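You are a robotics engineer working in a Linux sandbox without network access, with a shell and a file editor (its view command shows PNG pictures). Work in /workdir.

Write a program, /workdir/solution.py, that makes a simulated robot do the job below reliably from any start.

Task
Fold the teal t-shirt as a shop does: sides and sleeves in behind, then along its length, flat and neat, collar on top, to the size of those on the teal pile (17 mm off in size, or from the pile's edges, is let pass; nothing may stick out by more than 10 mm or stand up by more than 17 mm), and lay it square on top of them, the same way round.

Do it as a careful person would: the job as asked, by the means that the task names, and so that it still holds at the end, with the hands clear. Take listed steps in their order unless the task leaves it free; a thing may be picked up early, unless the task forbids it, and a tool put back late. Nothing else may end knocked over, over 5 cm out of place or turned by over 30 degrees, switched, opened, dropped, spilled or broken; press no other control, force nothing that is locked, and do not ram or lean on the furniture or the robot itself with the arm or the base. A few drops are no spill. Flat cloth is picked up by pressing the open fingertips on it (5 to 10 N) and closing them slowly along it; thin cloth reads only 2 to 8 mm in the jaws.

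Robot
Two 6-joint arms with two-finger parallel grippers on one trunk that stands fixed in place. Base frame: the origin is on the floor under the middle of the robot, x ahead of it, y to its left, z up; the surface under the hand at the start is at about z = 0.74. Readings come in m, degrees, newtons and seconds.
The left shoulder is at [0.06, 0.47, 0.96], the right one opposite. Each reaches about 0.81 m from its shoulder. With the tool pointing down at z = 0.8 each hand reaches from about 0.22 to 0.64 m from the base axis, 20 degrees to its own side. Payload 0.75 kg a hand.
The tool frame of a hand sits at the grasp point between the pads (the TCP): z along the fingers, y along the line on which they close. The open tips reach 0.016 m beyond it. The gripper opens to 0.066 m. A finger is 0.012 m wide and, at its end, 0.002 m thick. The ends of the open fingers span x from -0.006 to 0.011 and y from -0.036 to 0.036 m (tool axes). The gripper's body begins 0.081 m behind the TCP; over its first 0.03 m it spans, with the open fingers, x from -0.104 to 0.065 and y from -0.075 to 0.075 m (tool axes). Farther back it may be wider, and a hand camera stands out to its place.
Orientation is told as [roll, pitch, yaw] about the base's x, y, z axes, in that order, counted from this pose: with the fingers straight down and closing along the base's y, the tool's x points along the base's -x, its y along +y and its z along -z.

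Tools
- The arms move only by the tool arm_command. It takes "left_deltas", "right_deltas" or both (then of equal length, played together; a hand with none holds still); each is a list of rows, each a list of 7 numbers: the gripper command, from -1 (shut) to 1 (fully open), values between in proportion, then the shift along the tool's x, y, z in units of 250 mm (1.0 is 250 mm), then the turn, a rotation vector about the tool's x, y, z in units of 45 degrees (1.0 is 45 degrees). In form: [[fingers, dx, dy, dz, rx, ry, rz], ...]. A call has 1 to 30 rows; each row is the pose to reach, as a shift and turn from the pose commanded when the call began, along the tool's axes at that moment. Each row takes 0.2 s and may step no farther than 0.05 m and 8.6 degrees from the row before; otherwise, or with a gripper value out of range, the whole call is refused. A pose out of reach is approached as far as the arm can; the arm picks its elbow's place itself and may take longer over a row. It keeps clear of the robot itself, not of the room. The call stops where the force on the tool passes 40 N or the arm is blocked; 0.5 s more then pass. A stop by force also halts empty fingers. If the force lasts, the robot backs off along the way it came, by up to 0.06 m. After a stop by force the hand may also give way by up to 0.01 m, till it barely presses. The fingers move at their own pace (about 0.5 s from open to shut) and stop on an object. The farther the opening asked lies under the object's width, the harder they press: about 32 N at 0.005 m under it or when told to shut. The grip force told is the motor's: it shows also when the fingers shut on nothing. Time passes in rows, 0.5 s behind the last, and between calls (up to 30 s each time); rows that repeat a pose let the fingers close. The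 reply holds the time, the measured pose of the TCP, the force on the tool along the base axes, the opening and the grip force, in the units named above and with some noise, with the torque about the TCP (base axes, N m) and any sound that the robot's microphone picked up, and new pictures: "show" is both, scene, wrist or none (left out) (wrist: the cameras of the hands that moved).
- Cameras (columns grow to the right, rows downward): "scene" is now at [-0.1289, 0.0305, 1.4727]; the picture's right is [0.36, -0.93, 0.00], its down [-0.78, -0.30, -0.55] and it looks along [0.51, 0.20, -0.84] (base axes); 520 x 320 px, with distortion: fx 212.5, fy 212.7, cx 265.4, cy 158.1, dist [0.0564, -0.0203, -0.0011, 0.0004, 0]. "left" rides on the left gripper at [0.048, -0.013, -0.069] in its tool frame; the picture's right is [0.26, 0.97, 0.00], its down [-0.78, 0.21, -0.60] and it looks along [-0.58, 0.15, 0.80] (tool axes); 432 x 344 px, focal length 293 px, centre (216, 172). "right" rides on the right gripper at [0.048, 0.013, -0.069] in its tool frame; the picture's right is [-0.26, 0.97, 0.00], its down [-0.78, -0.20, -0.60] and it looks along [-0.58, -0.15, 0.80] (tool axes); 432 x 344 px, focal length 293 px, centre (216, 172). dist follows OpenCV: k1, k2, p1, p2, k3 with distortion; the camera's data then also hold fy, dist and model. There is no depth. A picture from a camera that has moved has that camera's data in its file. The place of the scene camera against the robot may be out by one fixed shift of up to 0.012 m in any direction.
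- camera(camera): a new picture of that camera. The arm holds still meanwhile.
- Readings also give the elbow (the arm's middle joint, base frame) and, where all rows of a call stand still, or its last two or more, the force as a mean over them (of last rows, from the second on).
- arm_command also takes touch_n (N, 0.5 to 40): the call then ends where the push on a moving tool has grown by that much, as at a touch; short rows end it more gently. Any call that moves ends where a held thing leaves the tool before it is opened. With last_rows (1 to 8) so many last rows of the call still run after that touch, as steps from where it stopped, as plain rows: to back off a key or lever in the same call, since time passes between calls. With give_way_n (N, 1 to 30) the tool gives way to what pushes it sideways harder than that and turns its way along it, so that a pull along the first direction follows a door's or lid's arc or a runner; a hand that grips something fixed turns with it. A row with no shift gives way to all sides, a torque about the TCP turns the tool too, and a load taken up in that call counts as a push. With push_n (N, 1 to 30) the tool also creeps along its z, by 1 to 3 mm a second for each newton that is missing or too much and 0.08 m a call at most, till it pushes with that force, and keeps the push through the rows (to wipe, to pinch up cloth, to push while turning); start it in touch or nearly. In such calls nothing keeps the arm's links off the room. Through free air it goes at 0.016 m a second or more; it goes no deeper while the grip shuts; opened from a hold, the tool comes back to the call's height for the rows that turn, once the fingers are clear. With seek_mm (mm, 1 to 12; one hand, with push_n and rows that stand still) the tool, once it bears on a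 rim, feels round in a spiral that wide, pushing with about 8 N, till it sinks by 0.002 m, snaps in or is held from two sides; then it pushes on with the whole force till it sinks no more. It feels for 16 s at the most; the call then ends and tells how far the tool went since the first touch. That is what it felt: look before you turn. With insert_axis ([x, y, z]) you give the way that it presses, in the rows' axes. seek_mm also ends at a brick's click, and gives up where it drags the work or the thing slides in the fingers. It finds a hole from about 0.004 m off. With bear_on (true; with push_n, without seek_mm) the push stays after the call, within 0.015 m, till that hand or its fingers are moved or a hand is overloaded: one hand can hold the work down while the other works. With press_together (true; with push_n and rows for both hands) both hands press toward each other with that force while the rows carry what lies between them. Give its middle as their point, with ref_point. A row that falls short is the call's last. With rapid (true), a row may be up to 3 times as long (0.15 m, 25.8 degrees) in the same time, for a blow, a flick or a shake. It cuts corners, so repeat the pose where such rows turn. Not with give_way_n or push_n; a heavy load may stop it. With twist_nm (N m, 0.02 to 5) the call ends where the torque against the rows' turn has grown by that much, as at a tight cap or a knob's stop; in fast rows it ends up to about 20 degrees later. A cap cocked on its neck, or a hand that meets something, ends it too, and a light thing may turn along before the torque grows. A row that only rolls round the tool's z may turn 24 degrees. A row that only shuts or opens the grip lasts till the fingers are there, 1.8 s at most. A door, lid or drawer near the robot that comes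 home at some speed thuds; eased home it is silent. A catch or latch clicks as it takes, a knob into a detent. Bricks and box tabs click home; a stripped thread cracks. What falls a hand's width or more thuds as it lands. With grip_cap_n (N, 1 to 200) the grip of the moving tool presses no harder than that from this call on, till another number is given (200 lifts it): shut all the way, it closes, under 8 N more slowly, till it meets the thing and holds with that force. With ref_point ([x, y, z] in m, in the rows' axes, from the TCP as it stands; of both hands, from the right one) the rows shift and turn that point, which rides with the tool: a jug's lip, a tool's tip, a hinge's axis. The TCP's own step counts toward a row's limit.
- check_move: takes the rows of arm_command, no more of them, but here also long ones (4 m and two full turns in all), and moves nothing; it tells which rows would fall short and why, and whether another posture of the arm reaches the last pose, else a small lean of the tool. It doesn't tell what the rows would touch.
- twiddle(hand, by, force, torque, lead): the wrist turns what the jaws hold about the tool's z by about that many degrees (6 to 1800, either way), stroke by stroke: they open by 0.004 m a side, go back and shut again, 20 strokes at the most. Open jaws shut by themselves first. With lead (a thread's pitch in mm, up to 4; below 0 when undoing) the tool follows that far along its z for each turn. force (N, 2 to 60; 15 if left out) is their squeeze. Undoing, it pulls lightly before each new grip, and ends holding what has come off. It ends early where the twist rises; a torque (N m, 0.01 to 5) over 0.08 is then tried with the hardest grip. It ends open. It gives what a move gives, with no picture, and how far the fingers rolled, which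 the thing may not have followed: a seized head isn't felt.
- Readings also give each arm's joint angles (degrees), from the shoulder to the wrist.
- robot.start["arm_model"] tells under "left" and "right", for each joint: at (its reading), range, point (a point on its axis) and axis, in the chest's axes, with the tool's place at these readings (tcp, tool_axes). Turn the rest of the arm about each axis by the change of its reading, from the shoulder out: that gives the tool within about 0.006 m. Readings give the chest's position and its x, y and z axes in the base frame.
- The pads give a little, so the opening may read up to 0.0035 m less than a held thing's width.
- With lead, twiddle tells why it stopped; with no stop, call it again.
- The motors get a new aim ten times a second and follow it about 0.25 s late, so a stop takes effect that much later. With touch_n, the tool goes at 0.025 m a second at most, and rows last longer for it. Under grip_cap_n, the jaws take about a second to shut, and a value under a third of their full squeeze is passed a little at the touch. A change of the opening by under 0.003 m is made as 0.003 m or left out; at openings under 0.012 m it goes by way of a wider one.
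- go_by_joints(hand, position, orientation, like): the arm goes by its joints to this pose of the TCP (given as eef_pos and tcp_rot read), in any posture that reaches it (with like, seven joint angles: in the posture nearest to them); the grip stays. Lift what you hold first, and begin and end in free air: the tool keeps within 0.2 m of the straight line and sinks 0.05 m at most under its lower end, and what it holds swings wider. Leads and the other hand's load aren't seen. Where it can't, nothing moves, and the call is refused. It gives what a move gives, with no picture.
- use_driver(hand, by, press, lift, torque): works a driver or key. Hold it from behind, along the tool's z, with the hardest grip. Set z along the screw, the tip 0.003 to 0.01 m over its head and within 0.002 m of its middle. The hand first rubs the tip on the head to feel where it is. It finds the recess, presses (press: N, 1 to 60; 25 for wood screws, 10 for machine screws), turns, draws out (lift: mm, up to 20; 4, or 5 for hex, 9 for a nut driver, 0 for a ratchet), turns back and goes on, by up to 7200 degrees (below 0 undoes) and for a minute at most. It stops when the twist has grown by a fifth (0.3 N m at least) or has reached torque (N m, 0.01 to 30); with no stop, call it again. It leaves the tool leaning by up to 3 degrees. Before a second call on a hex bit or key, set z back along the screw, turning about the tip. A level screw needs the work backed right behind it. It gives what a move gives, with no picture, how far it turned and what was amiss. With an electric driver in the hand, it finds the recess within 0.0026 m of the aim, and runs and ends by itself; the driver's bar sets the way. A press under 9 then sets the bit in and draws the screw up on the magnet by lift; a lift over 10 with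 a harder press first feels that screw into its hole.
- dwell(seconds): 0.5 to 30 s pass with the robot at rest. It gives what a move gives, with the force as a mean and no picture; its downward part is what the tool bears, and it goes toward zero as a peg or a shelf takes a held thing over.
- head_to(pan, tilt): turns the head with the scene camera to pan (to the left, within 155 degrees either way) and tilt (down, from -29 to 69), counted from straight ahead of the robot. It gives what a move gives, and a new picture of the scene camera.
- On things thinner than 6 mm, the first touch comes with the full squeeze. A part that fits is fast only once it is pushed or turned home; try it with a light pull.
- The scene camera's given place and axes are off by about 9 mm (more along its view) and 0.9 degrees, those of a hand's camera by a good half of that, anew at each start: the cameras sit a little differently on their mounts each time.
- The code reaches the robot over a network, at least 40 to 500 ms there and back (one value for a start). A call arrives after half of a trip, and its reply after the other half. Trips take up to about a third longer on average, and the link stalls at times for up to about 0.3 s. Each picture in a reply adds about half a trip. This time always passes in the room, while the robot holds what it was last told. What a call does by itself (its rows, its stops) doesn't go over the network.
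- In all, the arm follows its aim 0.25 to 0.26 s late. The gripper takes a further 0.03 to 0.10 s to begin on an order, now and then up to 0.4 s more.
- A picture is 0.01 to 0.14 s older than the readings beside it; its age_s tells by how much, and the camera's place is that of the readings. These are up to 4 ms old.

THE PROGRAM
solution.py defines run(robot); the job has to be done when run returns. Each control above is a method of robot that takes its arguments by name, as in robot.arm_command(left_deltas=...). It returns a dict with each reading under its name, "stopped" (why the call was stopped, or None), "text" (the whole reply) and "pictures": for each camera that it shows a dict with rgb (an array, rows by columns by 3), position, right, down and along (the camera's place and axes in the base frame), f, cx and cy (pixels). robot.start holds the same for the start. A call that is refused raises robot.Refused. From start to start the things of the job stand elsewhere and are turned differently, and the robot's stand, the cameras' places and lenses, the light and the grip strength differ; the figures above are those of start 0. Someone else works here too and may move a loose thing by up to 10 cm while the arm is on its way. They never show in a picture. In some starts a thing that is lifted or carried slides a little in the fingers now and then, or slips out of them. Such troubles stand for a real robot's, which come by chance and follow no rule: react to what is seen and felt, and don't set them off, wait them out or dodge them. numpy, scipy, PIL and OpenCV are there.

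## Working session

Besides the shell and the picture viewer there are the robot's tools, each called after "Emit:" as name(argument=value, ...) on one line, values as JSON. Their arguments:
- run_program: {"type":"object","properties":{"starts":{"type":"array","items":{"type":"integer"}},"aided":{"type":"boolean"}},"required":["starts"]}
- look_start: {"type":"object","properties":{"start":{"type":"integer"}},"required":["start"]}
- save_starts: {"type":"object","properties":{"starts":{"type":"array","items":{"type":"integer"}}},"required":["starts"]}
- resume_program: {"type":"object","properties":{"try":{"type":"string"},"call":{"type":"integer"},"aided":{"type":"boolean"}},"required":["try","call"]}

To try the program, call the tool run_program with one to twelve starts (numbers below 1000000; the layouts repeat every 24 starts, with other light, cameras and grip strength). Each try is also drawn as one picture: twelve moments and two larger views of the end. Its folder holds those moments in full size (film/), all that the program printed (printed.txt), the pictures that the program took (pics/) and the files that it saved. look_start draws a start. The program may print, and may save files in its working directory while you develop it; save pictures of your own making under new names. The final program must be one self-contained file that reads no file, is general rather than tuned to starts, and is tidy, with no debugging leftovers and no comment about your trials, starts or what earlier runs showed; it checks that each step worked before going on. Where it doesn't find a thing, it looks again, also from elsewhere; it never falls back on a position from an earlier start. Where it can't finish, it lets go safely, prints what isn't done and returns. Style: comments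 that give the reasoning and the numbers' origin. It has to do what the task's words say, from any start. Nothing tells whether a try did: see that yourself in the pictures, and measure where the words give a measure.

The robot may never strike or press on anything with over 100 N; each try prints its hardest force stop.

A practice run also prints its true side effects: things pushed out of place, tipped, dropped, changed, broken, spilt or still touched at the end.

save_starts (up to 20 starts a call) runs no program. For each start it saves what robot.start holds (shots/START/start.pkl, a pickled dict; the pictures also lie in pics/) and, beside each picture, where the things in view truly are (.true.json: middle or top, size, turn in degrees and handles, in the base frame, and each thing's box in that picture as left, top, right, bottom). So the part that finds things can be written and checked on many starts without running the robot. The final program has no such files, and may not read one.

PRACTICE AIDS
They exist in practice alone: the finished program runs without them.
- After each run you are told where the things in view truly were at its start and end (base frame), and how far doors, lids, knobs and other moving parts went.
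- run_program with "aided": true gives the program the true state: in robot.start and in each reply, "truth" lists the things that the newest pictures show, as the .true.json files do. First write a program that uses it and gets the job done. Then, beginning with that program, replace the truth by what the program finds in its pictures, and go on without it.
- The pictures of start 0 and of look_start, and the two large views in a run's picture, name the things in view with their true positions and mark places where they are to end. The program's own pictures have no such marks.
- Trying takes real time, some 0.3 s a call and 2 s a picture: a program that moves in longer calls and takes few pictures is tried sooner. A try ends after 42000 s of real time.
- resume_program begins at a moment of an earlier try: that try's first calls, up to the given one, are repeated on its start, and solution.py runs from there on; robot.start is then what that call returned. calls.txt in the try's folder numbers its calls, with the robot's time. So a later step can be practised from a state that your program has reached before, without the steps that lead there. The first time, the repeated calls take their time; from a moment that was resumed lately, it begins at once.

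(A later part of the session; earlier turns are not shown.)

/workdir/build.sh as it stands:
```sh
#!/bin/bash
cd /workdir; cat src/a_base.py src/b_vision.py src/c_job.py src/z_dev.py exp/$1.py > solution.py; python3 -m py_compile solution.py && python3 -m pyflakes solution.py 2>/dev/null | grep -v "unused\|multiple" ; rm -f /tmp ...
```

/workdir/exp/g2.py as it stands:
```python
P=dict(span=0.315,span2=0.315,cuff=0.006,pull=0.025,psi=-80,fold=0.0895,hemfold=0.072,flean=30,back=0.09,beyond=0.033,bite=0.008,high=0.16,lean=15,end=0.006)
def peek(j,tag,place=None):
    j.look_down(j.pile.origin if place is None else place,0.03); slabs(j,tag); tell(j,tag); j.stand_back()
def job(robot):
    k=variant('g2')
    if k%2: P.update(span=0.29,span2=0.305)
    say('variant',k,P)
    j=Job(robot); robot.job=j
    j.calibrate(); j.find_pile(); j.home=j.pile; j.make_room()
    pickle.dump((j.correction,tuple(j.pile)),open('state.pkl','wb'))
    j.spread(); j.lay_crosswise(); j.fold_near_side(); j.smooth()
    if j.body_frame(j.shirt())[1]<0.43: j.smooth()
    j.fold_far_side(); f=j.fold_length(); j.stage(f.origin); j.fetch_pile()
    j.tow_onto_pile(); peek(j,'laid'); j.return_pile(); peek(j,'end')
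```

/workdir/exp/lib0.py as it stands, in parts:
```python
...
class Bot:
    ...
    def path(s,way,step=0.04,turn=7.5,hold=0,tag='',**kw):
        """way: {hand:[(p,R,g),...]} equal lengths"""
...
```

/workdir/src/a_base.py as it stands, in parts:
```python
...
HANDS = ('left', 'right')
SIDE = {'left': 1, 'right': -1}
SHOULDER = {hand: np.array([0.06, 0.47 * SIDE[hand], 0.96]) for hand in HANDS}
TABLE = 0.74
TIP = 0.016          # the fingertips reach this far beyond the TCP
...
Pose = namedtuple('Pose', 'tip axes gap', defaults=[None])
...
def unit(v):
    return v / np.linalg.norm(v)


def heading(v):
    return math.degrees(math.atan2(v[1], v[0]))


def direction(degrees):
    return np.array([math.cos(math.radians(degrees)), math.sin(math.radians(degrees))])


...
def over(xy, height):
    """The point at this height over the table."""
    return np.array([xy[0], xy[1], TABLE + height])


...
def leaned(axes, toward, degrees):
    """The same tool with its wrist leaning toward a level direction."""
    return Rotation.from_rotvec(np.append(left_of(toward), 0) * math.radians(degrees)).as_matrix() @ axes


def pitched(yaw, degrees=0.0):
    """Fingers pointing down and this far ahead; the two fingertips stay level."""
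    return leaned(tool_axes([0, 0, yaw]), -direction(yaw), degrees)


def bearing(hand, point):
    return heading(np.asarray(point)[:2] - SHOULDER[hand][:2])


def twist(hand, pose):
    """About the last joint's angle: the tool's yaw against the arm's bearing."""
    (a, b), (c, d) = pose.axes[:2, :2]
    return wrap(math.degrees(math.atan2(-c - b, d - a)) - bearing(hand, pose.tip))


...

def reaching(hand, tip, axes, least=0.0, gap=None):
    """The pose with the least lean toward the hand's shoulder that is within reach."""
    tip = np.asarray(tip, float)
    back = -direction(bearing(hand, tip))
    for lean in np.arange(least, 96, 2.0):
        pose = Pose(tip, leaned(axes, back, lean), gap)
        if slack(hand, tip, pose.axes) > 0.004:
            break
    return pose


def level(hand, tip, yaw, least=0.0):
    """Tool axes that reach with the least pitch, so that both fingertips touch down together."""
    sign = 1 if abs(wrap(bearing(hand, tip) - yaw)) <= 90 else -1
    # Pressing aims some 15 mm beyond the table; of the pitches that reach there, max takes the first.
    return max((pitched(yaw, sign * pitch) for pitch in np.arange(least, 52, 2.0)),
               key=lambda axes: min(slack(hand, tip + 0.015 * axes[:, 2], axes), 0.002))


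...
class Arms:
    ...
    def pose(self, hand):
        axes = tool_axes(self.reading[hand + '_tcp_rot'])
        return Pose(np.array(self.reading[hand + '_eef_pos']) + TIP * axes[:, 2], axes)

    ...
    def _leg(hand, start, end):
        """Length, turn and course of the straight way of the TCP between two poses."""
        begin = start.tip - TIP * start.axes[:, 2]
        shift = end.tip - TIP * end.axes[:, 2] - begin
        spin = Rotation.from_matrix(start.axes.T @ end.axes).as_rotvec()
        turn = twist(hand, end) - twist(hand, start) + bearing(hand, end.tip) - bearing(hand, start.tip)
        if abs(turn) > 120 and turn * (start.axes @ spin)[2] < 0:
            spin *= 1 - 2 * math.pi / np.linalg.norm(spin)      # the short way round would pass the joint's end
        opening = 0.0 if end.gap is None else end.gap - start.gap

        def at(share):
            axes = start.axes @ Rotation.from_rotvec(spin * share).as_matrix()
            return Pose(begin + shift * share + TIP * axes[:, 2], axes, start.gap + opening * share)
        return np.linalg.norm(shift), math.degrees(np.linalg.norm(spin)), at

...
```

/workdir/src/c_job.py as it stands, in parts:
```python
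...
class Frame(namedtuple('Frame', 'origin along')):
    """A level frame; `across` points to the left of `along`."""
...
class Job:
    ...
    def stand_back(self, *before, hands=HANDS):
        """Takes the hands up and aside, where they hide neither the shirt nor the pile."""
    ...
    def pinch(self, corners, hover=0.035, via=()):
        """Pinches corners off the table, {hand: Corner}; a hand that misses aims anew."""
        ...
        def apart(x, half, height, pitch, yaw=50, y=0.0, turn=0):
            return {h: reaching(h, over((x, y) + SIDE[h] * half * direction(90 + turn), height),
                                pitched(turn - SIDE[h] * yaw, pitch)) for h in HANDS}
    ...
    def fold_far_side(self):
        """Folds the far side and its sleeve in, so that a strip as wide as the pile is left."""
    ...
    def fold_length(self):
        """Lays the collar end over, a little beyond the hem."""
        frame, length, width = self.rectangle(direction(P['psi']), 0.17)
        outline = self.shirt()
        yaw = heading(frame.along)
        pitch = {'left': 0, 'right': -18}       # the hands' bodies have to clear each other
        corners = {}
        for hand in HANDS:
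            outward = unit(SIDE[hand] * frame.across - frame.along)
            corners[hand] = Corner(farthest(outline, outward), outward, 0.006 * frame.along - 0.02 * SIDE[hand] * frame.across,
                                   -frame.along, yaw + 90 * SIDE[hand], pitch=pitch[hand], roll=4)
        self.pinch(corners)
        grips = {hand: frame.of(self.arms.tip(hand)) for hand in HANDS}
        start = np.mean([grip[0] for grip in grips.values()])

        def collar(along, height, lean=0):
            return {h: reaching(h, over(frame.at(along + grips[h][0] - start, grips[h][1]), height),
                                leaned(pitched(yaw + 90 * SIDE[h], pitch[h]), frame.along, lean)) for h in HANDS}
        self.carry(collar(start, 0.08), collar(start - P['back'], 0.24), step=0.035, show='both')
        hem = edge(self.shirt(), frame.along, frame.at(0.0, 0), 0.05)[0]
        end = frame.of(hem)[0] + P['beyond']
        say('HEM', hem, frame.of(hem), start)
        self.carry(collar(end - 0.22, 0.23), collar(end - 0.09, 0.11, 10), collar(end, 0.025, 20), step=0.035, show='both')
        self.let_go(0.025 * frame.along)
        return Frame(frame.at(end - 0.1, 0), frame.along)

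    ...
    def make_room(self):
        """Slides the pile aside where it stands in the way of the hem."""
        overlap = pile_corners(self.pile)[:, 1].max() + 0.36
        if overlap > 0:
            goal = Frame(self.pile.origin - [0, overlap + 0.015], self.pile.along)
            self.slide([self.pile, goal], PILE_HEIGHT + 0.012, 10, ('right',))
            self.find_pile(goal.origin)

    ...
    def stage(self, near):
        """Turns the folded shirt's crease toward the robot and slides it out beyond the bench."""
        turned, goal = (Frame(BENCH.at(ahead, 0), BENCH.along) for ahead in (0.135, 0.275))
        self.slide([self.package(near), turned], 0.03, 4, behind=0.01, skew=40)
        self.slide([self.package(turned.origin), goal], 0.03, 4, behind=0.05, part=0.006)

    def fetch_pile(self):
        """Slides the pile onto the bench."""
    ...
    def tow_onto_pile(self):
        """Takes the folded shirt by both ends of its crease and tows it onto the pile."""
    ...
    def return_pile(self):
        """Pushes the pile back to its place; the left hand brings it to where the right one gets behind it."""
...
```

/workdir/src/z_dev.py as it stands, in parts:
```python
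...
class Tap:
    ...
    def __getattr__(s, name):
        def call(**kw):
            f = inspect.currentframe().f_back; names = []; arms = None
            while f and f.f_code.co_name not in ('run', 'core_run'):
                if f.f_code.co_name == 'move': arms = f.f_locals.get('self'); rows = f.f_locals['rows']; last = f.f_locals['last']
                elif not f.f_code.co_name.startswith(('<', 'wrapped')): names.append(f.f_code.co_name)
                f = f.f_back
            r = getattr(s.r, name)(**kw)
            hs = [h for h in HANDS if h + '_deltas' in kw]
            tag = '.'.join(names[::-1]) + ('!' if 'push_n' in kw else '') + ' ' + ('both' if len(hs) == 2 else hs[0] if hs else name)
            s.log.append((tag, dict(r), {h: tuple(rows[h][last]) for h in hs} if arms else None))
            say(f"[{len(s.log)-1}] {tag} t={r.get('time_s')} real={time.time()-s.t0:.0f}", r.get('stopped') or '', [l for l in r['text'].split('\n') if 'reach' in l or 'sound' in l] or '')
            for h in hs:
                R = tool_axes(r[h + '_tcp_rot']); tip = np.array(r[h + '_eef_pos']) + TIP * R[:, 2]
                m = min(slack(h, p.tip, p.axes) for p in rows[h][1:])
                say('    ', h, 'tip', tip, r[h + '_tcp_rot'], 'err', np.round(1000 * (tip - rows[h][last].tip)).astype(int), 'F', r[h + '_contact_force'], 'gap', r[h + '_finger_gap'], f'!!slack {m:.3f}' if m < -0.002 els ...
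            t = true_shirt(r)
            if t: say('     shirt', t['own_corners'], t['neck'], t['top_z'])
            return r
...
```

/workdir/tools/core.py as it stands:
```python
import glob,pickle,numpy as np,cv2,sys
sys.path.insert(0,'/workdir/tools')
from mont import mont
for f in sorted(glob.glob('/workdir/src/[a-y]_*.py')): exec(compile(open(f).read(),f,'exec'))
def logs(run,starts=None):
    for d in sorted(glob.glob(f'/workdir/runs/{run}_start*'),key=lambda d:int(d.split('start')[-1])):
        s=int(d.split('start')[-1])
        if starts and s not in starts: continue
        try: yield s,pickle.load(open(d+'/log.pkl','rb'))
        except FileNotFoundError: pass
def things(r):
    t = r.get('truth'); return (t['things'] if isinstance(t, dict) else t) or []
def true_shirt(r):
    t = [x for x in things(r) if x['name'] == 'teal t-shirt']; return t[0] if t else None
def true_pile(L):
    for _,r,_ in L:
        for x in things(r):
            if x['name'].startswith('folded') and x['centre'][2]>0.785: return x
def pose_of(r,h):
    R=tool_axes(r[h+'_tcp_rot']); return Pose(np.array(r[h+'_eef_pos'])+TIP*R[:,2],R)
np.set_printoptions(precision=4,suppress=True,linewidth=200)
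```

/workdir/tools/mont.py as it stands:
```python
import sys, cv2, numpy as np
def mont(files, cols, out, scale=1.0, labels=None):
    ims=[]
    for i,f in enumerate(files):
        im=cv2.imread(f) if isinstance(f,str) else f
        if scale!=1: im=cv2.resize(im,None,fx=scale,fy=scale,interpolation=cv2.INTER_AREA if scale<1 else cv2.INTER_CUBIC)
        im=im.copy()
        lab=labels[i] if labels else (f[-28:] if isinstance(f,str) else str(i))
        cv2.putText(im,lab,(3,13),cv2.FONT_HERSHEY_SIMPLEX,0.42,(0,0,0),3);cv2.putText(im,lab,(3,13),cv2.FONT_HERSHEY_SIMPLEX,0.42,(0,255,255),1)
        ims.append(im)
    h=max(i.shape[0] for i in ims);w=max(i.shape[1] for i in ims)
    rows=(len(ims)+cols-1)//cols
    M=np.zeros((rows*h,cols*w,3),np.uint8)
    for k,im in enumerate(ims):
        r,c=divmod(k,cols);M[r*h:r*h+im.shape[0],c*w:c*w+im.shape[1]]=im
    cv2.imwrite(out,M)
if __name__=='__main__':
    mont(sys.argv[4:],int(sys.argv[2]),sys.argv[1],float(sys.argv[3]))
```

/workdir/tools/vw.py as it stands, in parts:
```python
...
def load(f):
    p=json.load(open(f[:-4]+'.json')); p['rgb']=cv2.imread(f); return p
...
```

```bash
cd /workdir; python - <<'E'
s=open('src/a_base.py').read()
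a=s.index('def twist'); b=s.index('def reaching')
s=s[:a]+'''def posture(hand, tip, axes):
    """The span from shoulder to wrist (m), the shoulder's dip, the wrist's bend and the last joint's twist.

    From the arm model: the wrist lies 0.2 m behind the TCP, the upper arm is 0.306 m long and
    cranked by 11.3 degrees, and the forearm is 0.3 m long.
    """
    wrist = tip - (0.2 + TIP) * axes[:, 2] - SHOULDER[hand]
    span = np.linalg.norm(wrist)
    dip = math.acos(wrist[2] / span) - math.acos(min(1.0, (0.3058 ** 2 + span ** 2 - 0.3 ** 2) / (2 * 0.3058 * span)))
    forearm = unit(wrist - 0.3058 * np.append(math.sin(dip) * unit(wrist[:2]), math.cos(dip)))
    hinge = np.cross(forearm, axes[:, 2])
    return (span, math.degrees(dip) - 11.3, math.degrees(math.acos(np.clip(forearm @ axes[:, 2], -1, 1))),
            math.degrees(math.atan2(hinge @ axes[:, 0], hinge @ axes[:, 1])))


def twist(hand, pose):
    return posture(hand, pose.tip, pose.axes)[3]


def slack(hand, tip, axes):
    """How far a pose is inside the arm's reach (m; a degree at a joint counts as a millimetre).

    The shoulder dips by 70 degrees and the wrist bends by 126; 3 degrees of each are kept in hand.
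    """
    span, dip, bend, _ = posture(hand, tip, axes)
    return min(0.6 - span, 0.001 * (67 - dip), 0.001 * (123 - bend))


'''+s[b:]
a=s.index('    for lean in np.arange(least, 96'); b=s.index('def level')
s=s[:a]+'''    # Of the poses that reach, max takes the first.
    return max((Pose(tip, leaned(axes, back, lean), gap) for lean in np.arange(least, 80, 2.0)),
               key=lambda pose: min(slack(hand, tip, pose.axes), 0.004))


'''+s[b:]
s=s.replace("""        turn = twist(hand, end) - twist(hand, start) + bearing(hand, end.tip) - bearing(hand, start.tip)
""","""        turn = twist(hand, start) - twist(hand, end) + bearing(hand, end.tip) - bearing(hand, start.tip)
""")
open('src/a_base.py','w').write(s)
s=open('src/z_dev.py').read()
s=s.replace("f'!!slack {m:.3f}' if m < -0.002 else '')","f'!!slack {m:.3f}' if m < -0.002 else '', f\"!!j7 {r[h+'_joint angles'][6]}\" if abs(r[h+'_joint angles'][6])>168 else '')")
open('src/z_dev.py','w').write(s)
E
cat > tools/dry.py <<'E'
# dry run of the later steps with made-up perception; flags joint limits and hand-hand clearance
import sys; sys.path.insert(0,'tools')
from core import *
import inspect,re
exec(re.match(r'P=.*',open(f'exp/{sys.argv[1]}.py').read()).group(0))
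say=lambda *a:None; tell=say; short=str
if len(sys.argv)>2:
  for s,L in logs('043',[0]):
    for t,r,c in L[-3:]+L[5:7]:
        for h in HANDS: p=pose_of(r,h); print(np.round(posture(h,p.tip,p.axes),2),r[h+'_joint angles'])
def cloud(p):
    pts=[(x,y,z) for x in (-0.104,-0.05,0,0.065) for y in (-0.075,0,0.075) for z in (-0.081,-0.111) if not (abs(y)>0 and x<-0.06)]+[(0.065,0,-0.056)]+[(0,0,z) for z in (-0.15,-0.2)]
    return p.tip-TIP*p.axes[:,2]+np.array(pts)@p.axes.T
def inside(q,p):
    l=(q-(p.tip-TIP*p.axes[:,2]))@p.axes
    d=np.maximum(np.maximum(np.array([-0.05,-0.075,-0.2])-l,l-np.array([0.065,0.075,-0.081])),0); return np.linalg.norm(d,axis=1).min()
class Mock:
    def __init__(s):
        s.start=dict(pickle.load(open('shots/0/start.pkl','rb'))); s.r=dict(s.start); s.worst={}
    def arm_command(s,show=None,**kw):
        f=inspect.currentframe().f_back; rows=f.f_locals['rows']; first,last=f.f_locals['first'],f.f_locals['last']; names=[]
        while f.f_back: names.append(f.f_code.co_name); f=f.f_back
        tag='.'.join(n for n in names[::-1] if n not in('move','go'))
        w=s.worst.setdefault(tag,dict(slack=1,j7=0,bend=180,gap=1,near=1,low=1))
        now={h:pose_of(s.r,h) for h in HANDS}
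        for i in range(first+1,last+1):
            for h in rows:
                p=rows[h][i]; now[h]=p; sp,d,b,t=posture(h,p.tip,p.axes)
                w['slack']=min(w['slack'],slack(h,p.tip,p.axes)); w['j7']=max(w['j7'],abs(t)); w['bend']=min(w['bend'],b)
                w['near']=min(w['near'],np.linalg.norm((p.tip-SHOULDER[h])[:2])); w['low']=min(w['low'],cloud(p)[:,2].min()-TABLE)
            w['gap']=min(w['gap'],inside(cloud(now['left']),now['right']),inside(cloud(now['right']),now['left']))
        for h in rows:
            p=rows[h][last]; s.r[h+'_eef_pos']=p.tip-TIP*p.axes[:,2]; s.r[h+'_tcp_rot']=Rotation.from_matrix(p.axes@np.diag([-1.,1,-1])).as_euler('xyz',degrees=True)
            s.r[h+'_finger_gap']=max(p.gap,0.003)
        s.r.update(stopped=None,text=''); return dict(s.r)
def poly(f,pts):
    pts=np.array([f.at(*p) for p in pts]); return np.concatenate([np.linspace(a,b,int(np.linalg.norm(a-b)/0.002)+1) for a,b in zip(pts,np.roll(pts,-1,0))])
def go(home,psi,dy=0):
    j=Job(M); j.pile=j.home=home; j.stand_back(); j.corner_close_up=lambda h,c:c.place
    f=Frame(np.array([0.335,0.13+dy]),direction(psi))
    out=[poly(f,[(0,0.05),(0.03,0.16),(0.095,0.245),(0.17,0.2),(0.15,0.1625),(0.44,0.1625),(0.44,-0.095),(0.02,-0.095),(0,-0.05)])]
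    j.shirt=lambda *a:out[0]
    st={'pile':home,'pkg':None}
    def slide(way,height,*a,**k):
        st['pile' if height>0.05 else 'pkg']=way[-1]; return Job.slide(j,way,height,*a,**k)
    j.slide=slide
    def folded(height,near=None):
        if height<0.03: return Frame(st['pkg'].at(0.015,0),st['pkg'].along)
        fr=inspect.currentframe().f_back.f_back
        if 'end' in fr.f_locals and fr.f_code.co_name=='shove': st['pile']=fr.f_locals['end']
        return st['pile']
    j.folded=folded
    j.make_room(); j.fold_far_side()
    out[0]=poly(f,[(0,0.05),(0.02,0.09),(0.44,0.075),(0.44,-0.095),(0.02,-0.095),(0,-0.05)])
    carry=j.carry
    def c2(*a,**k):
        carry(*a,**k); out[0]=poly(f,[(0.05,0.09),(0.24-P['back']+0.03,0.075),(0.24-P['back']+0.03,-0.095),(0.05,-0.095)])
    j.carry=c2; st['pkg']=j.fold_length(); j.carry=carry
    j.stage(st['pkg'].origin); j.fetch_pile(); j.tow_onto_pile()
    try: j.return_pile()
    except Trouble as e: print(e)
    return st
M=Mock()
H=[(0.45,-0.39,-4),(0.5,-0.49,-1),(0.357,-0.59,-27),(0.54,-0.53,12),(0.473,-0.405,33),(0.427,-0.647,-22),(0.325,-0.515,20),(0.545,-0.595,-29),(0.4,-0.423,-29),(0.579,-0.627,-22),(0.392,-0.64,13),(0.354,-0.384,8),(0.58,-0.38,-33),(0.32,-0.38,-33),(0.58,-0.65,33)]
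for i,(x,y,h) in enumerate(H):
    st=go(Frame(np.array([x,y]),direction(h)),P['psi']+(-5,0,5)[i%3],(-0.01,0.005)[i%2]); print((x,y,h),np.round(1000*(st['pile'].origin-[x,y])),round(heading(st['pile'].along)-h),end=' | ')
print('\npkg')
for t,w in M.worst.items(): print(f'{t:50s}',{k:round(float(v),3) for k,v in w.items()})
E
sed -i 's/flean=30/flean=16/' exp/g2.py; python tools/dry.py g2 x
```

```text
[ 0.58 62.86 48.88 32.98] [34.0, 63.0, 0.0, 45.4, 16.6, 48.9, -33.0]
[  0.56  55.36  70.88 105.7 ] [24.6, 55.5, 0.0, 56.5, 0.5, 70.8, 105.6]
[ 0.59 67.13 50.08 32.67] [34.0, 67.3, 0.0, 39.2, 16.7, 50.1, -32.6]
[  0.56  56.61  69.14 105.76] [24.6, 56.7, 0.0, 56.5, 0.5, 69.0, 105.7]
[ 0.5  46.53 54.03  2.77] [70.6, 46.6, 0.0, 80.3, -37.0, 54.0, -2.8]
[  0.32  22.21  14.23 173.91] [37.0, 22.3, 0.0, 126.4, -59.4, 14.2, 173.8]
[ 0.54 42.15 53.08 58.71] [24.5, 42.2, 0.0, 66.3, 26.9, 53.0, -58.7]
[  0.54  42.05  55.39 -64.91] [18.7, 42.2, 0.0, 66.8, 29.2, 55.4, -64.9]
[ 0.57 51.08 55.44 41.08] [36.7, 51.2, 0.0, 49.5, 19.5, 55.5, -41.1]
[  0.57  50.88  73.17 -82.32] [-5.4, 51.1, 0.0, 50.7, 31.3, 73.3, -82.3]Traceback (most recent call last):
  File "/workdir/tools/dry.py", line 66, in <module>
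    st=go(Frame(np.array([x,y]),direction(h)),P['psi']+(-5,0,5)[i%3],(-0.01,0.005)[i%2]); print((x,y,h),np.round(1000*(st['pile'].origin-[x,y])),round(heading(st['pile'].along)-h),end=' | ')
  File "/workdir/tools/dry.py", line 53, in go
    j.make_room(); j.fold_far_side()
                   ~~~~~~~~~~~~~~~^^
  File "/workdir/src/c_job.py", line 325, in fold_far_side
    cuff_end, hem_fold = 2 * P['fold'] - cuff, P['hemfold']
                             ^
NameError: name 'P' is not defined. Did you mean: 'UP'?
```

```bash
cd /workdir; sed -i "s/^from core import \*$/exec(open('tools\/core.py').read())/" tools/dry.py; python tools/dry.py g2
```

```text
(0.45, -0.39, -4) [0. 0.] 0 | (0.5, -0.49, -1) [-20.   0.] 0 | (0.357, -0.59, -27) [0. 0.] 0 | (0.54, -0.53, 12) [0. 0.] 0 | (0.473, -0.405, 33) [0. 0.] 0 | (0.427, -0.647, -22) [-7.  2.] 0 | (0.325, -0.515, 20) [0. 0.] 0 | (0.545, -0.595, -29) [0. 0.] 0 | (0.4, -0.423, -29) [-13.   3.] 0 | (0.579, -0.627, -22) [ 7. 21.] 0 | (0.392, -0.64, 13) [0. 0.] 0 | (0.354, -0.384, 8) [0. 0.] 0 | (0.58, -0.38, -33) [0. 0.] 0 | (0.32, -0.38, -33) [0. 0.] 0 | (0.58, -0.65, 33) [0. 0.] 0 | 
pkg
stand_back                                         {'slack': 0.031, 'j7': 55.676, 'bend': 81.649, 'gap': 0.233, 'near': 0.241, 'low': 0.37}
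make_room.slide.slide.press                        {'slack': 0.024, 'j7': 52.093, 'bend': 40.353, 'gap': 0.669, 'near': 0.245, 'low': 0.146}
make_room.slide.slide.press.stand_back             {'slack': 0.028, 'j7': 39.44, 'bend': 50.903, 'gap': 0.756, 'near': 0.241, 'low': 0.191}
fold_far_side.pinch                                {'slack': 0.002, 'j7': 107.141, 'bend': 34.833, 'gap': 0.203, 'near': 0.26, 'low': 0.032}
fold_far_side.carry                                {'slack': 0.005, 'j7': 146.912, 'bend': 16.333, 'gap': 0.152, 'near': 0.343, 'low': 0.057}
fold_far_side.let_go.stand_back                    {'slack': 0.021, 'j7': 149.136, 'bend': 16.326, 'gap': 0.156, 'near': 0.241, 'low': 0.088}
fold_length.pinch                                  {'slack': 0.001, 'j7': 114.553, 'bend': 48.534, 'gap': 0.012, 'near': 0.243, 'low': 0.043}
fold_length.c2.carry                               {'slack': 0.004, 'j7': 159.116, 'bend': 6.195, 'gap': 0.0, 'near': 0.413, 'low': 0.071}
fold_length.let_go.stand_back                      {'slack': 0.004, 'j7': 174.808, 'bend': 4.627, 'gap': 0.0, 'near': 0.241, 'low': 0.057}
stage.slide.slide.press                            {'slack': 0.006, 'j7': 108.966, 'bend': 29.163, 'gap': 0.014, 'near': 0.246, 'low': 0.078}
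stage.slide.slide.press.stand_back                 {'slack': 0.01, 'j7': 88.746, 'bend': 41.751, 'gap': 0.029, 'near': 0.241, 'low': 0.123}
fetch_pile.slide.slide.press                       {'slack': 0.004, 'j7': 98.495, 'bend': 22.404, 'gap': 0.016, 'near': 0.243, 'low': 0.119}
fetch_pile.slide.slide.press.stand_back            {'slack': 0.04, 'j7': 78.474, 'bend': 40.887, 'gap': 0.054, 'near': 0.241, 'low': 0.176}
tow_onto_pile                                      {'slack': 0.042, 'j7': 148.293, 'bend': 45.965, 'gap': 0.051, 'near': 0.239, 'low': 0.194}
tow_onto_pile.pinch                                {'slack': 0.009, 'j7': 142.339, 'bend': 48.958, 'gap': 0.054, 'near': 0.459, 'low': 0.08}
tow_onto_pile.carry                                {'slack': 0.011, 'j7': 161.062, 'bend': 31.345, 'gap': 0.045, 'near': 0.436, 'low': 0.1}
tow_onto_pile.let_go.stand_back                    {'slack': 0.04, 'j7': 163.347, 'bend': 31.513, 'gap': 0.045, 'near': 0.239, 'low': 0.148}
return_pile.shove                                  {'slack': 0.004, 'j7': 161.212, 'bend': 10.942, 'gap': 0.336, 'near': 0.231, 'low': 0.051}
return_pile.shove.stand_back                       {'slack': 0.015, 'j7': 161.517, 'bend': 12.126, 'gap': 0.318, 'near': 0.241, 'low': 0.056}
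```

```bash
cd /workdir; python - <<'E'
s=open('tools/dry.py').read()
s=s.replace("            w['gap']=min(w['gap'],inside(cloud(now['left']),now['right']),inside(cloud(now['right']),now['left']))",
"""            g=min(inside(cloud(now['left']),now['right']),inside(cloud(now['right']),now['left'])); w['gap']=min(w['gap'],g)
            if os.environ.get('V') and re.search(os.environ['V'],tag) and s.v and i%2==0: print(tag[-14:],*[f"{h[0]} {np.round(now[h].tip,3)} z{np.round(now[h].axes[:2,2],2)} {np.round(posture(h,now[h].tip,now[h].axes)[2:])}" for h in HANDS],round(g,3))""")
s=s.replace("import inspect,re","import inspect,re,os").replace("    st=go(Frame","    M.v=i==int(os.environ.get('I',1)); st=go(Frame")
open('tools/dry.py','w').write(s)
E
V='fold_length.(c2|let)' python tools/dry.py g2 | head -32 | cut -c1-170
```

```text
(0.45, -0.39, -4) [0. 0.] 0 | ength.c2.carry l [0.406 0.122 0.82 ] z[ 0. -0.] [ 63. -54.] r [0.265 0.097 0.82 ] z[0.31 0.05] [  72. -109.] 0.04
ength.c2.carry l [0.402 0.152 0.873] z[-0. -0.] [ 68. -52.] r [0.26  0.126 0.873] z[0.35 0.19] [  69. -106.] 0.046
ength.c2.carry l [0.397 0.182 0.927] z[-0.  0.] [ 74. -50.] r [0.255 0.156 0.926] z[0.39 0.33] [  66. -103.] 0.052
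ength.c2.carry l [0.392 0.211 0.98 ] z[-0.  0.] [ 82. -47.] r [0.251 0.185 0.98 ] z[0.43 0.46] [  65. -101.] 0.059
ength.c2.carry l [0.401 0.154 0.97 ] z[-0.  0.] [ 84. -52.] r [0.26  0.128 0.97 ] z[0.38 0.26] [  77. -108.] 0.05
ength.c2.carry l [0.408 0.111 0.93 ] z[0.01 0.03] [ 83. -56.] r [0.266 0.086 0.93 ] z[0.34 0.25] [  63. -106.] 0.045
ength.c2.carry l [0.415 0.069 0.89 ] z[0.03 0.06] [ 84. -59.] r [0.273 0.043 0.89 ] z[0.31 0.23] [  53. -107.] 0.04
ength.c2.carry l [0.422 0.026 0.85 ] z[0.04 0.09] [ 91. -62.] r [0.28 0.   0.85] z[0.28 0.21] [  44. -108.] 0.035
ength.c2.carry l [ 0.429 -0.019  0.807] z[ 0.18 -0.05] [ 72. -68.] r [ 0.287 -0.044  0.807] z[0.27 0.29] [  26. -109.] 0.023
ength.c2.carry l [ 0.436 -0.063  0.765] z[ 0.32 -0.19] [ 55. -75.] r [ 0.294 -0.089  0.765] z[0.25 0.37] [   8. -114.] 0.004
_go.stand_back l [ 0.438 -0.075  0.767] z[ 0.35 -0.24] [ 50. -77.] r [ 0.296 -0.101  0.767] z[0.25 0.37] [   7. -119.] 0.0
_go.stand_back l [ 0.44  -0.088  0.802] z[ 0.36 -0.25] [ 56. -76.] r [ 0.298 -0.114  0.802] z[0.25 0.37] [  12. -127.] 0.0
_go.stand_back l [ 0.44  -0.088  0.87 ] z[ 0.37 -0.27] [ 63. -75.] r [ 0.298 -0.114  0.87 ] z[0.25 0.37] [  25. -128.] 0.0
_go.stand_back l [ 0.433 -0.061  0.916] z[ 0.39 -0.29] [ 58. -73.] r [ 0.298 -0.13   0.916] z[0.27 0.37] [  32. -122.] 0.0
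_go.stand_back l [ 0.419 -0.007  0.937] z[ 0.38 -0.27] [ 53. -69.] r [ 0.299 -0.163  0.938] z[0.31 0.38] [  33. -108.] 0.085
_go.stand_back l [0.405 0.047 0.959] z[ 0.38 -0.26] [ 51. -64.] r [ 0.299 -0.197  0.959] z[0.34 0.37] [ 36. -94.] 0.152
_go.stand_back l [0.391 0.1   0.98 ] z[ 0.38 -0.24] [ 51. -58.] r [ 0.3   -0.23   0.981] z[0.38 0.35] [ 41. -81.] 0.238
_go.stand_back l [0.377 0.154 1.002] z[ 0.38 -0.23] [ 53. -51.] r [ 0.3   -0.264  1.002] z[0.4  0.33] [ 46. -69.] 0.31
_go.stand_back l [0.363 0.208 1.023] z[ 0.38 -0.21] [ 56. -42.] r [ 0.301 -0.298  1.024] z[0.42 0.29] [ 52. -58.] 0.387
_go.stand_back l [0.349 0.262 1.045] z[ 0.39 -0.2 ] [ 60. -32.] r [ 0.301 -0.332  1.045] z[0.44 0.26] [ 59. -49.] 0.468
_go.stand_back l [0.335 0.316 1.066] z[ 0.39 -0.18] [ 66. -20.] r [ 0.301 -0.366  1.067] z[0.44 0.22] [ 65. -40.] 0.554
_go.stand_back l [0.321 0.369 1.088] z[ 0.39 -0.17] [72. -5.] r [ 0.301 -0.399  1.088] z[0.43 0.19] [ 72. -33.] 0.636
_go.stand_back l [0.307 0.423 1.109] z[ 0.39 -0.15] [79. 13.] r [ 0.3   -0.433  1.109] z[0.41 0.16] [ 79. -27.] 0.713
(0.5, -0.49, -1) [-20.   0.] 0 | (0.357, -0.59, -27) [0. 0.] 0 | (0.54, -0.53, 12) [0. 0.] 0 | (0.473, -0.405, 33) [0. 0.] 0 | (0.427, -0.647, -22) [-7.  2.] 0 | (0.325, 
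pkg
stand_back                                         {'slack': 0.031, 'j7': 55.676, 'bend': 81.649, 'gap': 0.233, 'near': 0.241, 'low': 0.37}
make_room.slide.slide.press                        {'slack': 0.024, 'j7': 52.093, 'bend': 40.353, 'gap': 0.669, 'near': 0.245, 'low': 0.146}
make_room.slide.slide.press.stand_back             {'slack': 0.028, 'j7': 39.44, 'bend': 50.903, 'gap': 0.756, 'near': 0.241, 'low': 0.191}
fold_far_side.pinch                                {'slack': 0.002, 'j7': 107.141, 'bend': 34.833, 'gap': 0.203, 'near': 0.26, 'low': 0.032}
fold_far_side.carry                                {'slack': 0.005, 'j7': 146.912, 'bend': 16.333, 'gap': 0.152, 'near': 0.343, 'low': 0.057}
fold_far_side.let_go.stand_back                    {'slack': 0.021, 'j7': 149.136, 'bend': 16.326, 'gap': 0.156, 'near': 0.241, 'low': 0.088}
fold_length.pinch                                  {'slack': 0.001, 'j7': 114.553, 'bend': 48.534, 'gap': 0.012, 'near': 0.243, 'low': 0.043}
```

```bash
cd /workdir; sed -i 's/back=0.09/back=0.12/' exp/g2.py; sed -i "s/collar(end - 0.09, 0.11, 10), collar(end, 0.025, 20)/collar(end - 0.09, 0.11, 4), collar(end, 0.025, 8)/" src/c_job.py; sed -i "s/0.24-P\['back'\]+0.03/0.24-P['back']/g" tools/dry.py;  I=0 V='fold_length.pinch' python tools/dry.py g2 | cut -c1-170 | grep "th.pinch\|fold_len" | tail -14
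```

```text
d_length.pinch l [0.342 0.311 0.998] z[ 0.25 -0.1 ] [ 63. -22.] r [ 0.284 -0.234  0.998] z[0.29 0.12] [ 63. -30.] 0.391
d_length.pinch l [0.353 0.276 0.967] z[ 0.21 -0.09] [ 60. -29.] r [ 0.281 -0.181  0.967] z[0.28 0.09] [ 60. -39.] 0.308
d_length.pinch l [0.364 0.241 0.937] z[ 0.17 -0.08] [ 58. -34.] r [ 0.277 -0.127  0.937] z[0.27 0.06] [ 59. -49.] 0.231
d_length.pinch l [0.374 0.206 0.906] z[ 0.13 -0.08] [ 57. -39.] r [ 0.273 -0.074  0.906] z[0.27 0.03] [ 61. -60.] 0.133
d_length.pinch l [0.385 0.171 0.876] z[ 0.09 -0.07] [ 56. -42.] r [ 0.27  -0.02   0.876] z[0.28 0.  ] [ 64. -73.] 0.066
d_length.pinch l [0.395 0.136 0.845] z[ 0.05 -0.07] [ 58. -46.] r [0.267 0.034 0.845] z[ 0.29 -0.02] [ 70. -88.] 0.012
d_length.pinch l [0.406 0.101 0.815] z[ 0.   -0.07] [ 60. -48.] r [0.264 0.087 0.815] z[ 0.31 -0.04] [  80. -105.] 0.039
d_length.pinch l [0.406 0.101 0.751] z[ 0.   -0.07] [ 52. -48.] r [0.261 0.088 0.751] z[ 0.31 -0.04] [  73. -102.] 0.042
d_length.pinch l [0.405 0.101 0.751] z[ 0.   -0.07] [ 52. -48.] r [0.262 0.088 0.751] z[ 0.31 -0.04] [  73. -102.] 0.04
d_length.pinch l [0.405 0.101 0.751] z[ 0.   -0.07] [ 52. -48.] r [0.262 0.088 0.751] z[ 0.31 -0.04] [  73. -102.] 0.04
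d_length.pinch l [0.405 0.101 0.751] z[ 0.   -0.07] [ 52. -48.] r [0.262 0.088 0.751] z[ 0.31 -0.04] [  73. -102.] 0.04
fold_length.pinch                                  {'slack': 0.001, 'j7': 114.553, 'bend': 48.534, 'gap': 0.012, 'near': 0.243, 'low': 0.043}
fold_length.c2.carry                               {'slack': 0.004, 'j7': 114.106, 'bend': 28.061, 'gap': 0.028, 'near': 0.39, 'low': 0.076}
fold_length.let_go.stand_back                      {'slack': 0.004, 'j7': 124.304, 'bend': 25.807, 'gap': 0.004, 'near': 0.241, 'low': 0.086}
```

```bash
cd /workdir; python - <<'E'
s=open('src/c_job.py').read()
s=s.replace("""        self.pinch(corners)
        grips =""","""        # They turn while they are still well apart.
        self.pinch(corners, via=[{h: Pose(over(c.place + [0, 0.1 * SIDE[h]], 0.16), pitched(c.yaw, c.pitch)) for h, c in corners.items()}])
        grips =""")
open('src/c_job.py','w').write(s)
E
for i in 0 2; do I=$i V='fold_length.let' python tools/dry.py g2 | cut -c1-170 | grep "_go.st" | head -5; done;  python tools/dry.py g2 | grep fold_len
```

```text
_go.stand_back l [ 0.415 -0.039  0.767] z[ 0.15 -0.09] [ 68. -63.] r [ 0.271 -0.052  0.767] z[0.3  0.15] [ 31. -93.] 0.026
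_go.stand_back l [ 0.416 -0.051  0.802] z[ 0.19 -0.14] [ 67. -63.] r [ 0.272 -0.065  0.802] z[0.3  0.15] [ 35. -97.] 0.022
_go.stand_back l [ 0.416 -0.051  0.87 ] z[ 0.2  -0.16] [ 75. -63.] r [ 0.272 -0.065  0.87 ] z[0.3  0.15] [  45. -103.] 0.021
_go.stand_back l [ 0.41  -0.026  0.916] z[ 0.22 -0.17] [ 73. -61.] r [ 0.274 -0.084  0.916] z[0.3  0.16] [ 50. -99.] 0.006
_go.stand_back l [0.398 0.024 0.937] z[ 0.24 -0.16] [ 66. -58.] r [ 0.276 -0.122  0.937] z[0.31 0.17] [ 51. -86.] 0.05
(0.45, -0.39, -4) [0. 0.] 0 | (0.5, -0.49, -1) [-20.   0.] 0 | _go.stand_back l [ 0.441 -0.022  0.767] z[ 0.16 -0.11] [ 65. -69.] r [ 0.302 -0.06   0.767] z[0.27 0.2 ] [ 
_go.stand_back l [ 0.444 -0.035  0.802] z[ 0.18 -0.14] [ 69. -70.] r [ 0.305 -0.073  0.802] z[0.27 0.2 ] [  31. -118.] 0.027
_go.stand_back l [ 0.444 -0.035  0.87 ] z[ 0.2  -0.17] [ 75. -69.] r [ 0.305 -0.073  0.87 ] z[0.27 0.2 ] [  41. -123.] 0.025
_go.stand_back l [ 0.437 -0.011  0.915] z[ 0.23 -0.19] [ 71. -67.] r [ 0.305 -0.09   0.915] z[0.27 0.21] [  47. -118.] 0.018
_go.stand_back l [0.424 0.035 0.936] z[ 0.24 -0.18] [ 65. -63.] r [ 0.304 -0.126  0.936] z[0.29 0.23] [  47. -105.] 0.061
fold_length.pinch                                  {'slack': 0.001, 'j7': 114.553, 'bend': 48.534, 'gap': 0.039, 'near': 0.241, 'low': 0.043}
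fold_length.c2.carry                               {'slack': 0.004, 'j7': 114.106, 'bend': 28.061, 'gap': 0.028, 'near': 0.39, 'low': 0.076}
fold_length.let_go.stand_back                      {'slack': 0.004, 'j7': 124.304, 'bend': 25.807, 'gap': 0.004, 'near': 0.241, 'low': 0.086}
```

```bash
cd /workdir && ls && cat build.sh && wc -l src/*.py && cat exp/g2.py && cat src/a_base.py
```

```text
__pycache__
build.sh
exp
log.txt
pics
runs
shots
solution.py
src
start0
tools
v
#!/bin/bash
cd /workdir; cat src/a_base.py src/b_vision.py src/c_job.py src/z_dev.py exp/$1.py > solution.py; python3 -m py_compile solution.py && python3 -m pyflakes solution.py 2>/dev/null | grep -v "unused\|multiple" ; rm -f /tmp/variant_$1_*
  198 src/a_base.py
  155 src/b_vision.py
  502 src/c_job.py
   72 src/z_dev.py
  927 total
P=dict(span=0.315,span2=0.315,cuff=0.006,pull=0.025,psi=-80,fold=0.0895,hemfold=0.072,flean=16,back=0.12,beyond=0.033,bite=0.008,high=0.16,lean=15,end=0.006)
def peek(j,tag,place=None):
    j.look_down(j.pile.origin if place is None else place,0.03); slabs(j,tag); tell(j,tag); j.stand_back()
def job(robot):
    k=variant('g2')
    if k%2: P.update(span=0.29,span2=0.305)
    say('variant',k,P)
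    j=Job(robot); robot.job=j
    j.calibrate(); j.find_pile(); j.home=j.pile; j.make_room()
    pickle.dump((j.correction,tuple(j.pile)),open('state.pkl','wb'))
    j.spread(); j.lay_crosswise(); j.fold_near_side(); j.smooth()
    if j.body_frame(j.shirt())[1]<0.43: j.smooth()
    j.fold_far_side(); f=j.fold_length(); j.stage(f.origin); j.fetch_pile()
    j.tow_onto_pile(); peek(j,'laid'); j.return_pile(); peek(j,'end')
"""Folds the teal t-shirt and lays it on the teal pile."""
import math
from collections import namedtuple

import cv2
import numpy as np
from scipy.optimize import least_squares
from scipy.spatial.transform import Rotation
from scipy.stats import siegelslopes

HANDS = ('left', 'right')
SIDE = {'left': 1, 'right': -1}
SHOULDER = {hand: np.array([0.06, 0.47 * SIDE[hand], 0.96]) for hand in HANDS}
TABLE = 0.74
TIP = 0.016          # the fingertips reach this far beyond the TCP
OPEN = 0.066
UP = np.array([0.0, 0.0, 1.0])

# Where a hand is to be: its fingertips, its tool axes and its opening (None keeps it).
Pose = namedtuple('Pose', 'tip axes gap', defaults=[None])


class Trouble(Exception):
    """A step did not work."""


# ---------------------------------------------------------------- geometry

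def unit(v):
    return v / np.linalg.norm(v)


def heading(v):
    return math.degrees(math.atan2(v[1], v[0]))


def direction(degrees):
    return np.array([math.cos(math.radians(degrees)), math.sin(math.radians(degrees))])


def left_of(v):
    return np.array([-v[1], v[0]])


def wrap(degrees):
    return (degrees + 180) % 360 - 180


def over(xy, height):
    """The point at this height over the table."""
    return np.array([xy[0], xy[1], TABLE + height])


def tool_axes(roll_pitch_yaw):
    return Rotation.from_euler('xyz', roll_pitch_yaw, degrees=True).as_matrix() @ np.diag([-1.0, 1.0, -1.0])


def leaned(axes, toward, degrees):
    """The same tool with its wrist leaning toward a level direction."""
    return Rotation.from_rotvec(np.append(left_of(toward), 0) * math.radians(degrees)).as_matrix() @ axes


def pitched(yaw, degrees=0.0):
    """Fingers pointing down and this far ahead; the two fingertips stay level."""
    return leaned(tool_axes([0, 0, yaw]), -direction(yaw), degrees)


def bearing(hand, point):
    return heading(np.asarray(point)[:2] - SHOULDER[hand][:2])


def posture(hand, tip, axes):
    """The span from shoulder to wrist (m), the shoulder's dip, the wrist's bend and the last joint's twist.

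    From the arm model: the wrist lies 0.2 m behind the TCP, the upper arm is 0.306 m long and
    cranked by 11.3 degrees, and the forearm is 0.3 m long.
    """
    wrist = tip - (0.2 + TIP) * axes[:, 2] - SHOULDER[hand]
    span = np.linalg.norm(wrist)
    dip = math.acos(wrist[2] / span) - math.acos(min(1.0, (0.3058 ** 2 + span ** 2 - 0.3 ** 2) / (2 * 0.3058 * span)))
    forearm = unit(wrist - 0.3058 * np.append(math.sin(dip) * unit(wrist[:2]), math.cos(dip)))
    hinge = np.cross(forearm, axes[:, 2])
    return (span, math.degrees(dip) - 11.3, math.degrees(math.acos(np.clip(forearm @ axes[:, 2], -1, 1))),
            math.degrees(math.atan2(hinge @ axes[:, 0], hinge @ axes[:, 1])))


def twist(hand, pose):
    return posture(hand, pose.tip, pose.axes)[3]


def slack(hand, tip, axes):
    """How far a pose is inside the arm's reach (m; a degree at a joint counts as a millimetre).

    The shoulder dips by 70 degrees and the wrist bends by 126; 3 degrees of each are kept in hand.
    """
    span, dip, bend, _ = posture(hand, tip, axes)
    return min(0.6 - span, 0.001 * (67 - dip), 0.001 * (123 - bend))


def reaching(hand, tip, axes, least=0.0, gap=None):
    """The pose with the least lean toward the hand's shoulder that is within reach."""
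    tip = np.asarray(tip, float)
    back = -direction(bearing(hand, tip))
    # Of the poses that reach, max takes the first.
    return max((Pose(tip, leaned(axes, back, lean), gap) for lean in np.arange(least, 80, 2.0)),
               key=lambda pose: min(slack(hand, tip, pose.axes), 0.004))


def level(hand, tip, yaw, least=0.0):
    """Tool axes that reach with the least pitch, so that both fingertips touch down together."""
    sign = 1 if abs(wrap(bearing(hand, tip) - yaw)) <= 90 else -1
    # Pressing aims some 15 mm beyond the table; of the pitches that reach there, max takes the first.
    return max((pitched(yaw, sign * pitch) for pitch in np.arange(least, 52, 2.0)),
               key=lambda axes: min(slack(hand, tip + 0.015 * axes[:, 2], axes), 0.002))


# ---------------------------------------------------------------- motion

class Arms:
    """Moves the hands along lines between poses and keeps the newest readings."""

    def __init__(self, robot):
        self.robot = robot
        self.reading = robot.start
        self.aim = {hand: self.pose(hand)._replace(gap=OPEN) for hand in HANDS}

    def pose(self, hand):
        axes = tool_axes(self.reading[hand + '_tcp_rot'])
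        return Pose(np.array(self.reading[hand + '_eef_pos']) + TIP * axes[:, 2], axes)

    def tip(self, hand):
        return self.pose(hand).tip

    def holds(self, hand):
        """Shut on nothing the jaws read 0; cloth reads from 1 mm, a big wad still under 20 mm."""
        return 0.0008 < self.reading[hand + '_finger_gap'] < 0.02

    def move(self, *stations, step=0.048, turn=8.4, **options):
        """Goes through the stations, each {hand: Pose}, by at most step (m) and turn (degrees) a row."""
        hands = list(stations[0])
        rows = {hand: [self.aim[hand]] for hand in hands}
        for station in stations:
            legs = {hand: self._leg(hand, rows[hand][-1], station[hand]) for hand in hands}
            count = max(1, *(math.ceil(max(length / step, angle / turn)) for length, angle, _ in legs.values()))
            for hand in hands:
                rows[hand] += [legs[hand][2](i / count) for i in range(1, count + 1)]
        show = options.pop('show', 'none')
        total = len(rows[hands[0]]) - 1
        # A call takes 30 rows; the fast turns of free moves are kept under half a turn a call.
        most = 30 if 'push_n' in options else 21
        for first in range(0, total, most):
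            last = min(first + most, total)
            deltas = {hand + '_deltas': [self._row(rows[hand][first], pose) for pose in rows[hand][first + 1:last + 1]]
                      for hand in hands}
            self.reading = self.robot.arm_command(**deltas, **options, show=show if last == total else 'none')
            cut_short = self.reading['stopped'] or 'out of reach' in self.reading['text']
            for hand in hands:
                self.aim[hand] = rows[hand][last]
                if cut_short or 'push_n' in options:
                    # Such a call ends elsewhere than its rows say, and the next one counts from there.
                    self.aim[hand] = self.pose(hand)._replace(gap=self.aim[hand].gap)
            if cut_short:
                return False
        return True

    def free(self, hand, pose):
        """Gets a hand that was stopped back to a pose in free air: up and open first, then by its joints."""
        stuck = self.pose(hand)
        self.move({hand: Pose(stuck.tip - 0.03 * stuck.axes[:, 2] + 0.08 * UP, stuck.axes, OPEN)})
        angles = Rotation.from_matrix(pose.axes @ np.diag([-1.0, 1.0, -1.0])).as_euler('xyz', degrees=True)
        self.reading = self.robot.go_by_joints(hand=hand, position=(pose.tip - TIP * pose.axes[:, 2]).tolist(),
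                                               orientation=angles.tolist(), like=[0, 0, 0, 90, 0, 60, 0])
        self.aim[hand] = pose
        if self.reading['stopped']:
            raise Trouble('a hand is stuck')

    @staticmethod
    def _leg(hand, start, end):
        """Length, turn and course of the straight way of the TCP between two poses."""
        begin = start.tip - TIP * start.axes[:, 2]
        shift = end.tip - TIP * end.axes[:, 2] - begin
        spin = Rotation.from_matrix(start.axes.T @ end.axes).as_rotvec()
        turn = twist(hand, start) - twist(hand, end) + bearing(hand, end.tip) - bearing(hand, start.tip)
        if abs(turn) > 120 and turn * (start.axes @ spin)[2] < 0:
            spin *= 1 - 2 * math.pi / np.linalg.norm(spin)      # the short way round would pass the joint's end
        opening = 0.0 if end.gap is None else end.gap - start.gap

        def at(share):
            axes = start.axes @ Rotation.from_rotvec(spin * share).as_matrix()
            return Pose(begin + shift * share + TIP * axes[:, 2], axes, start.gap + opening * share)
        return np.linalg.norm(shift), math.degrees(np.linalg.norm(spin)), at

    @staticmethod
    def _row(origin, pose):
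        shift = origin.axes.T @ (pose.tip - origin.tip - TIP * (pose.axes - origin.axes)[:, 2])
        spin = Rotation.from_matrix(origin.axes.T @ pose.axes).as_rotvec(degrees=True)
        return [float(v) for v in (np.clip(2 * pose.gap / OPEN - 1, -1, 1), *(shift / 0.25), *(spin / 45))]
```

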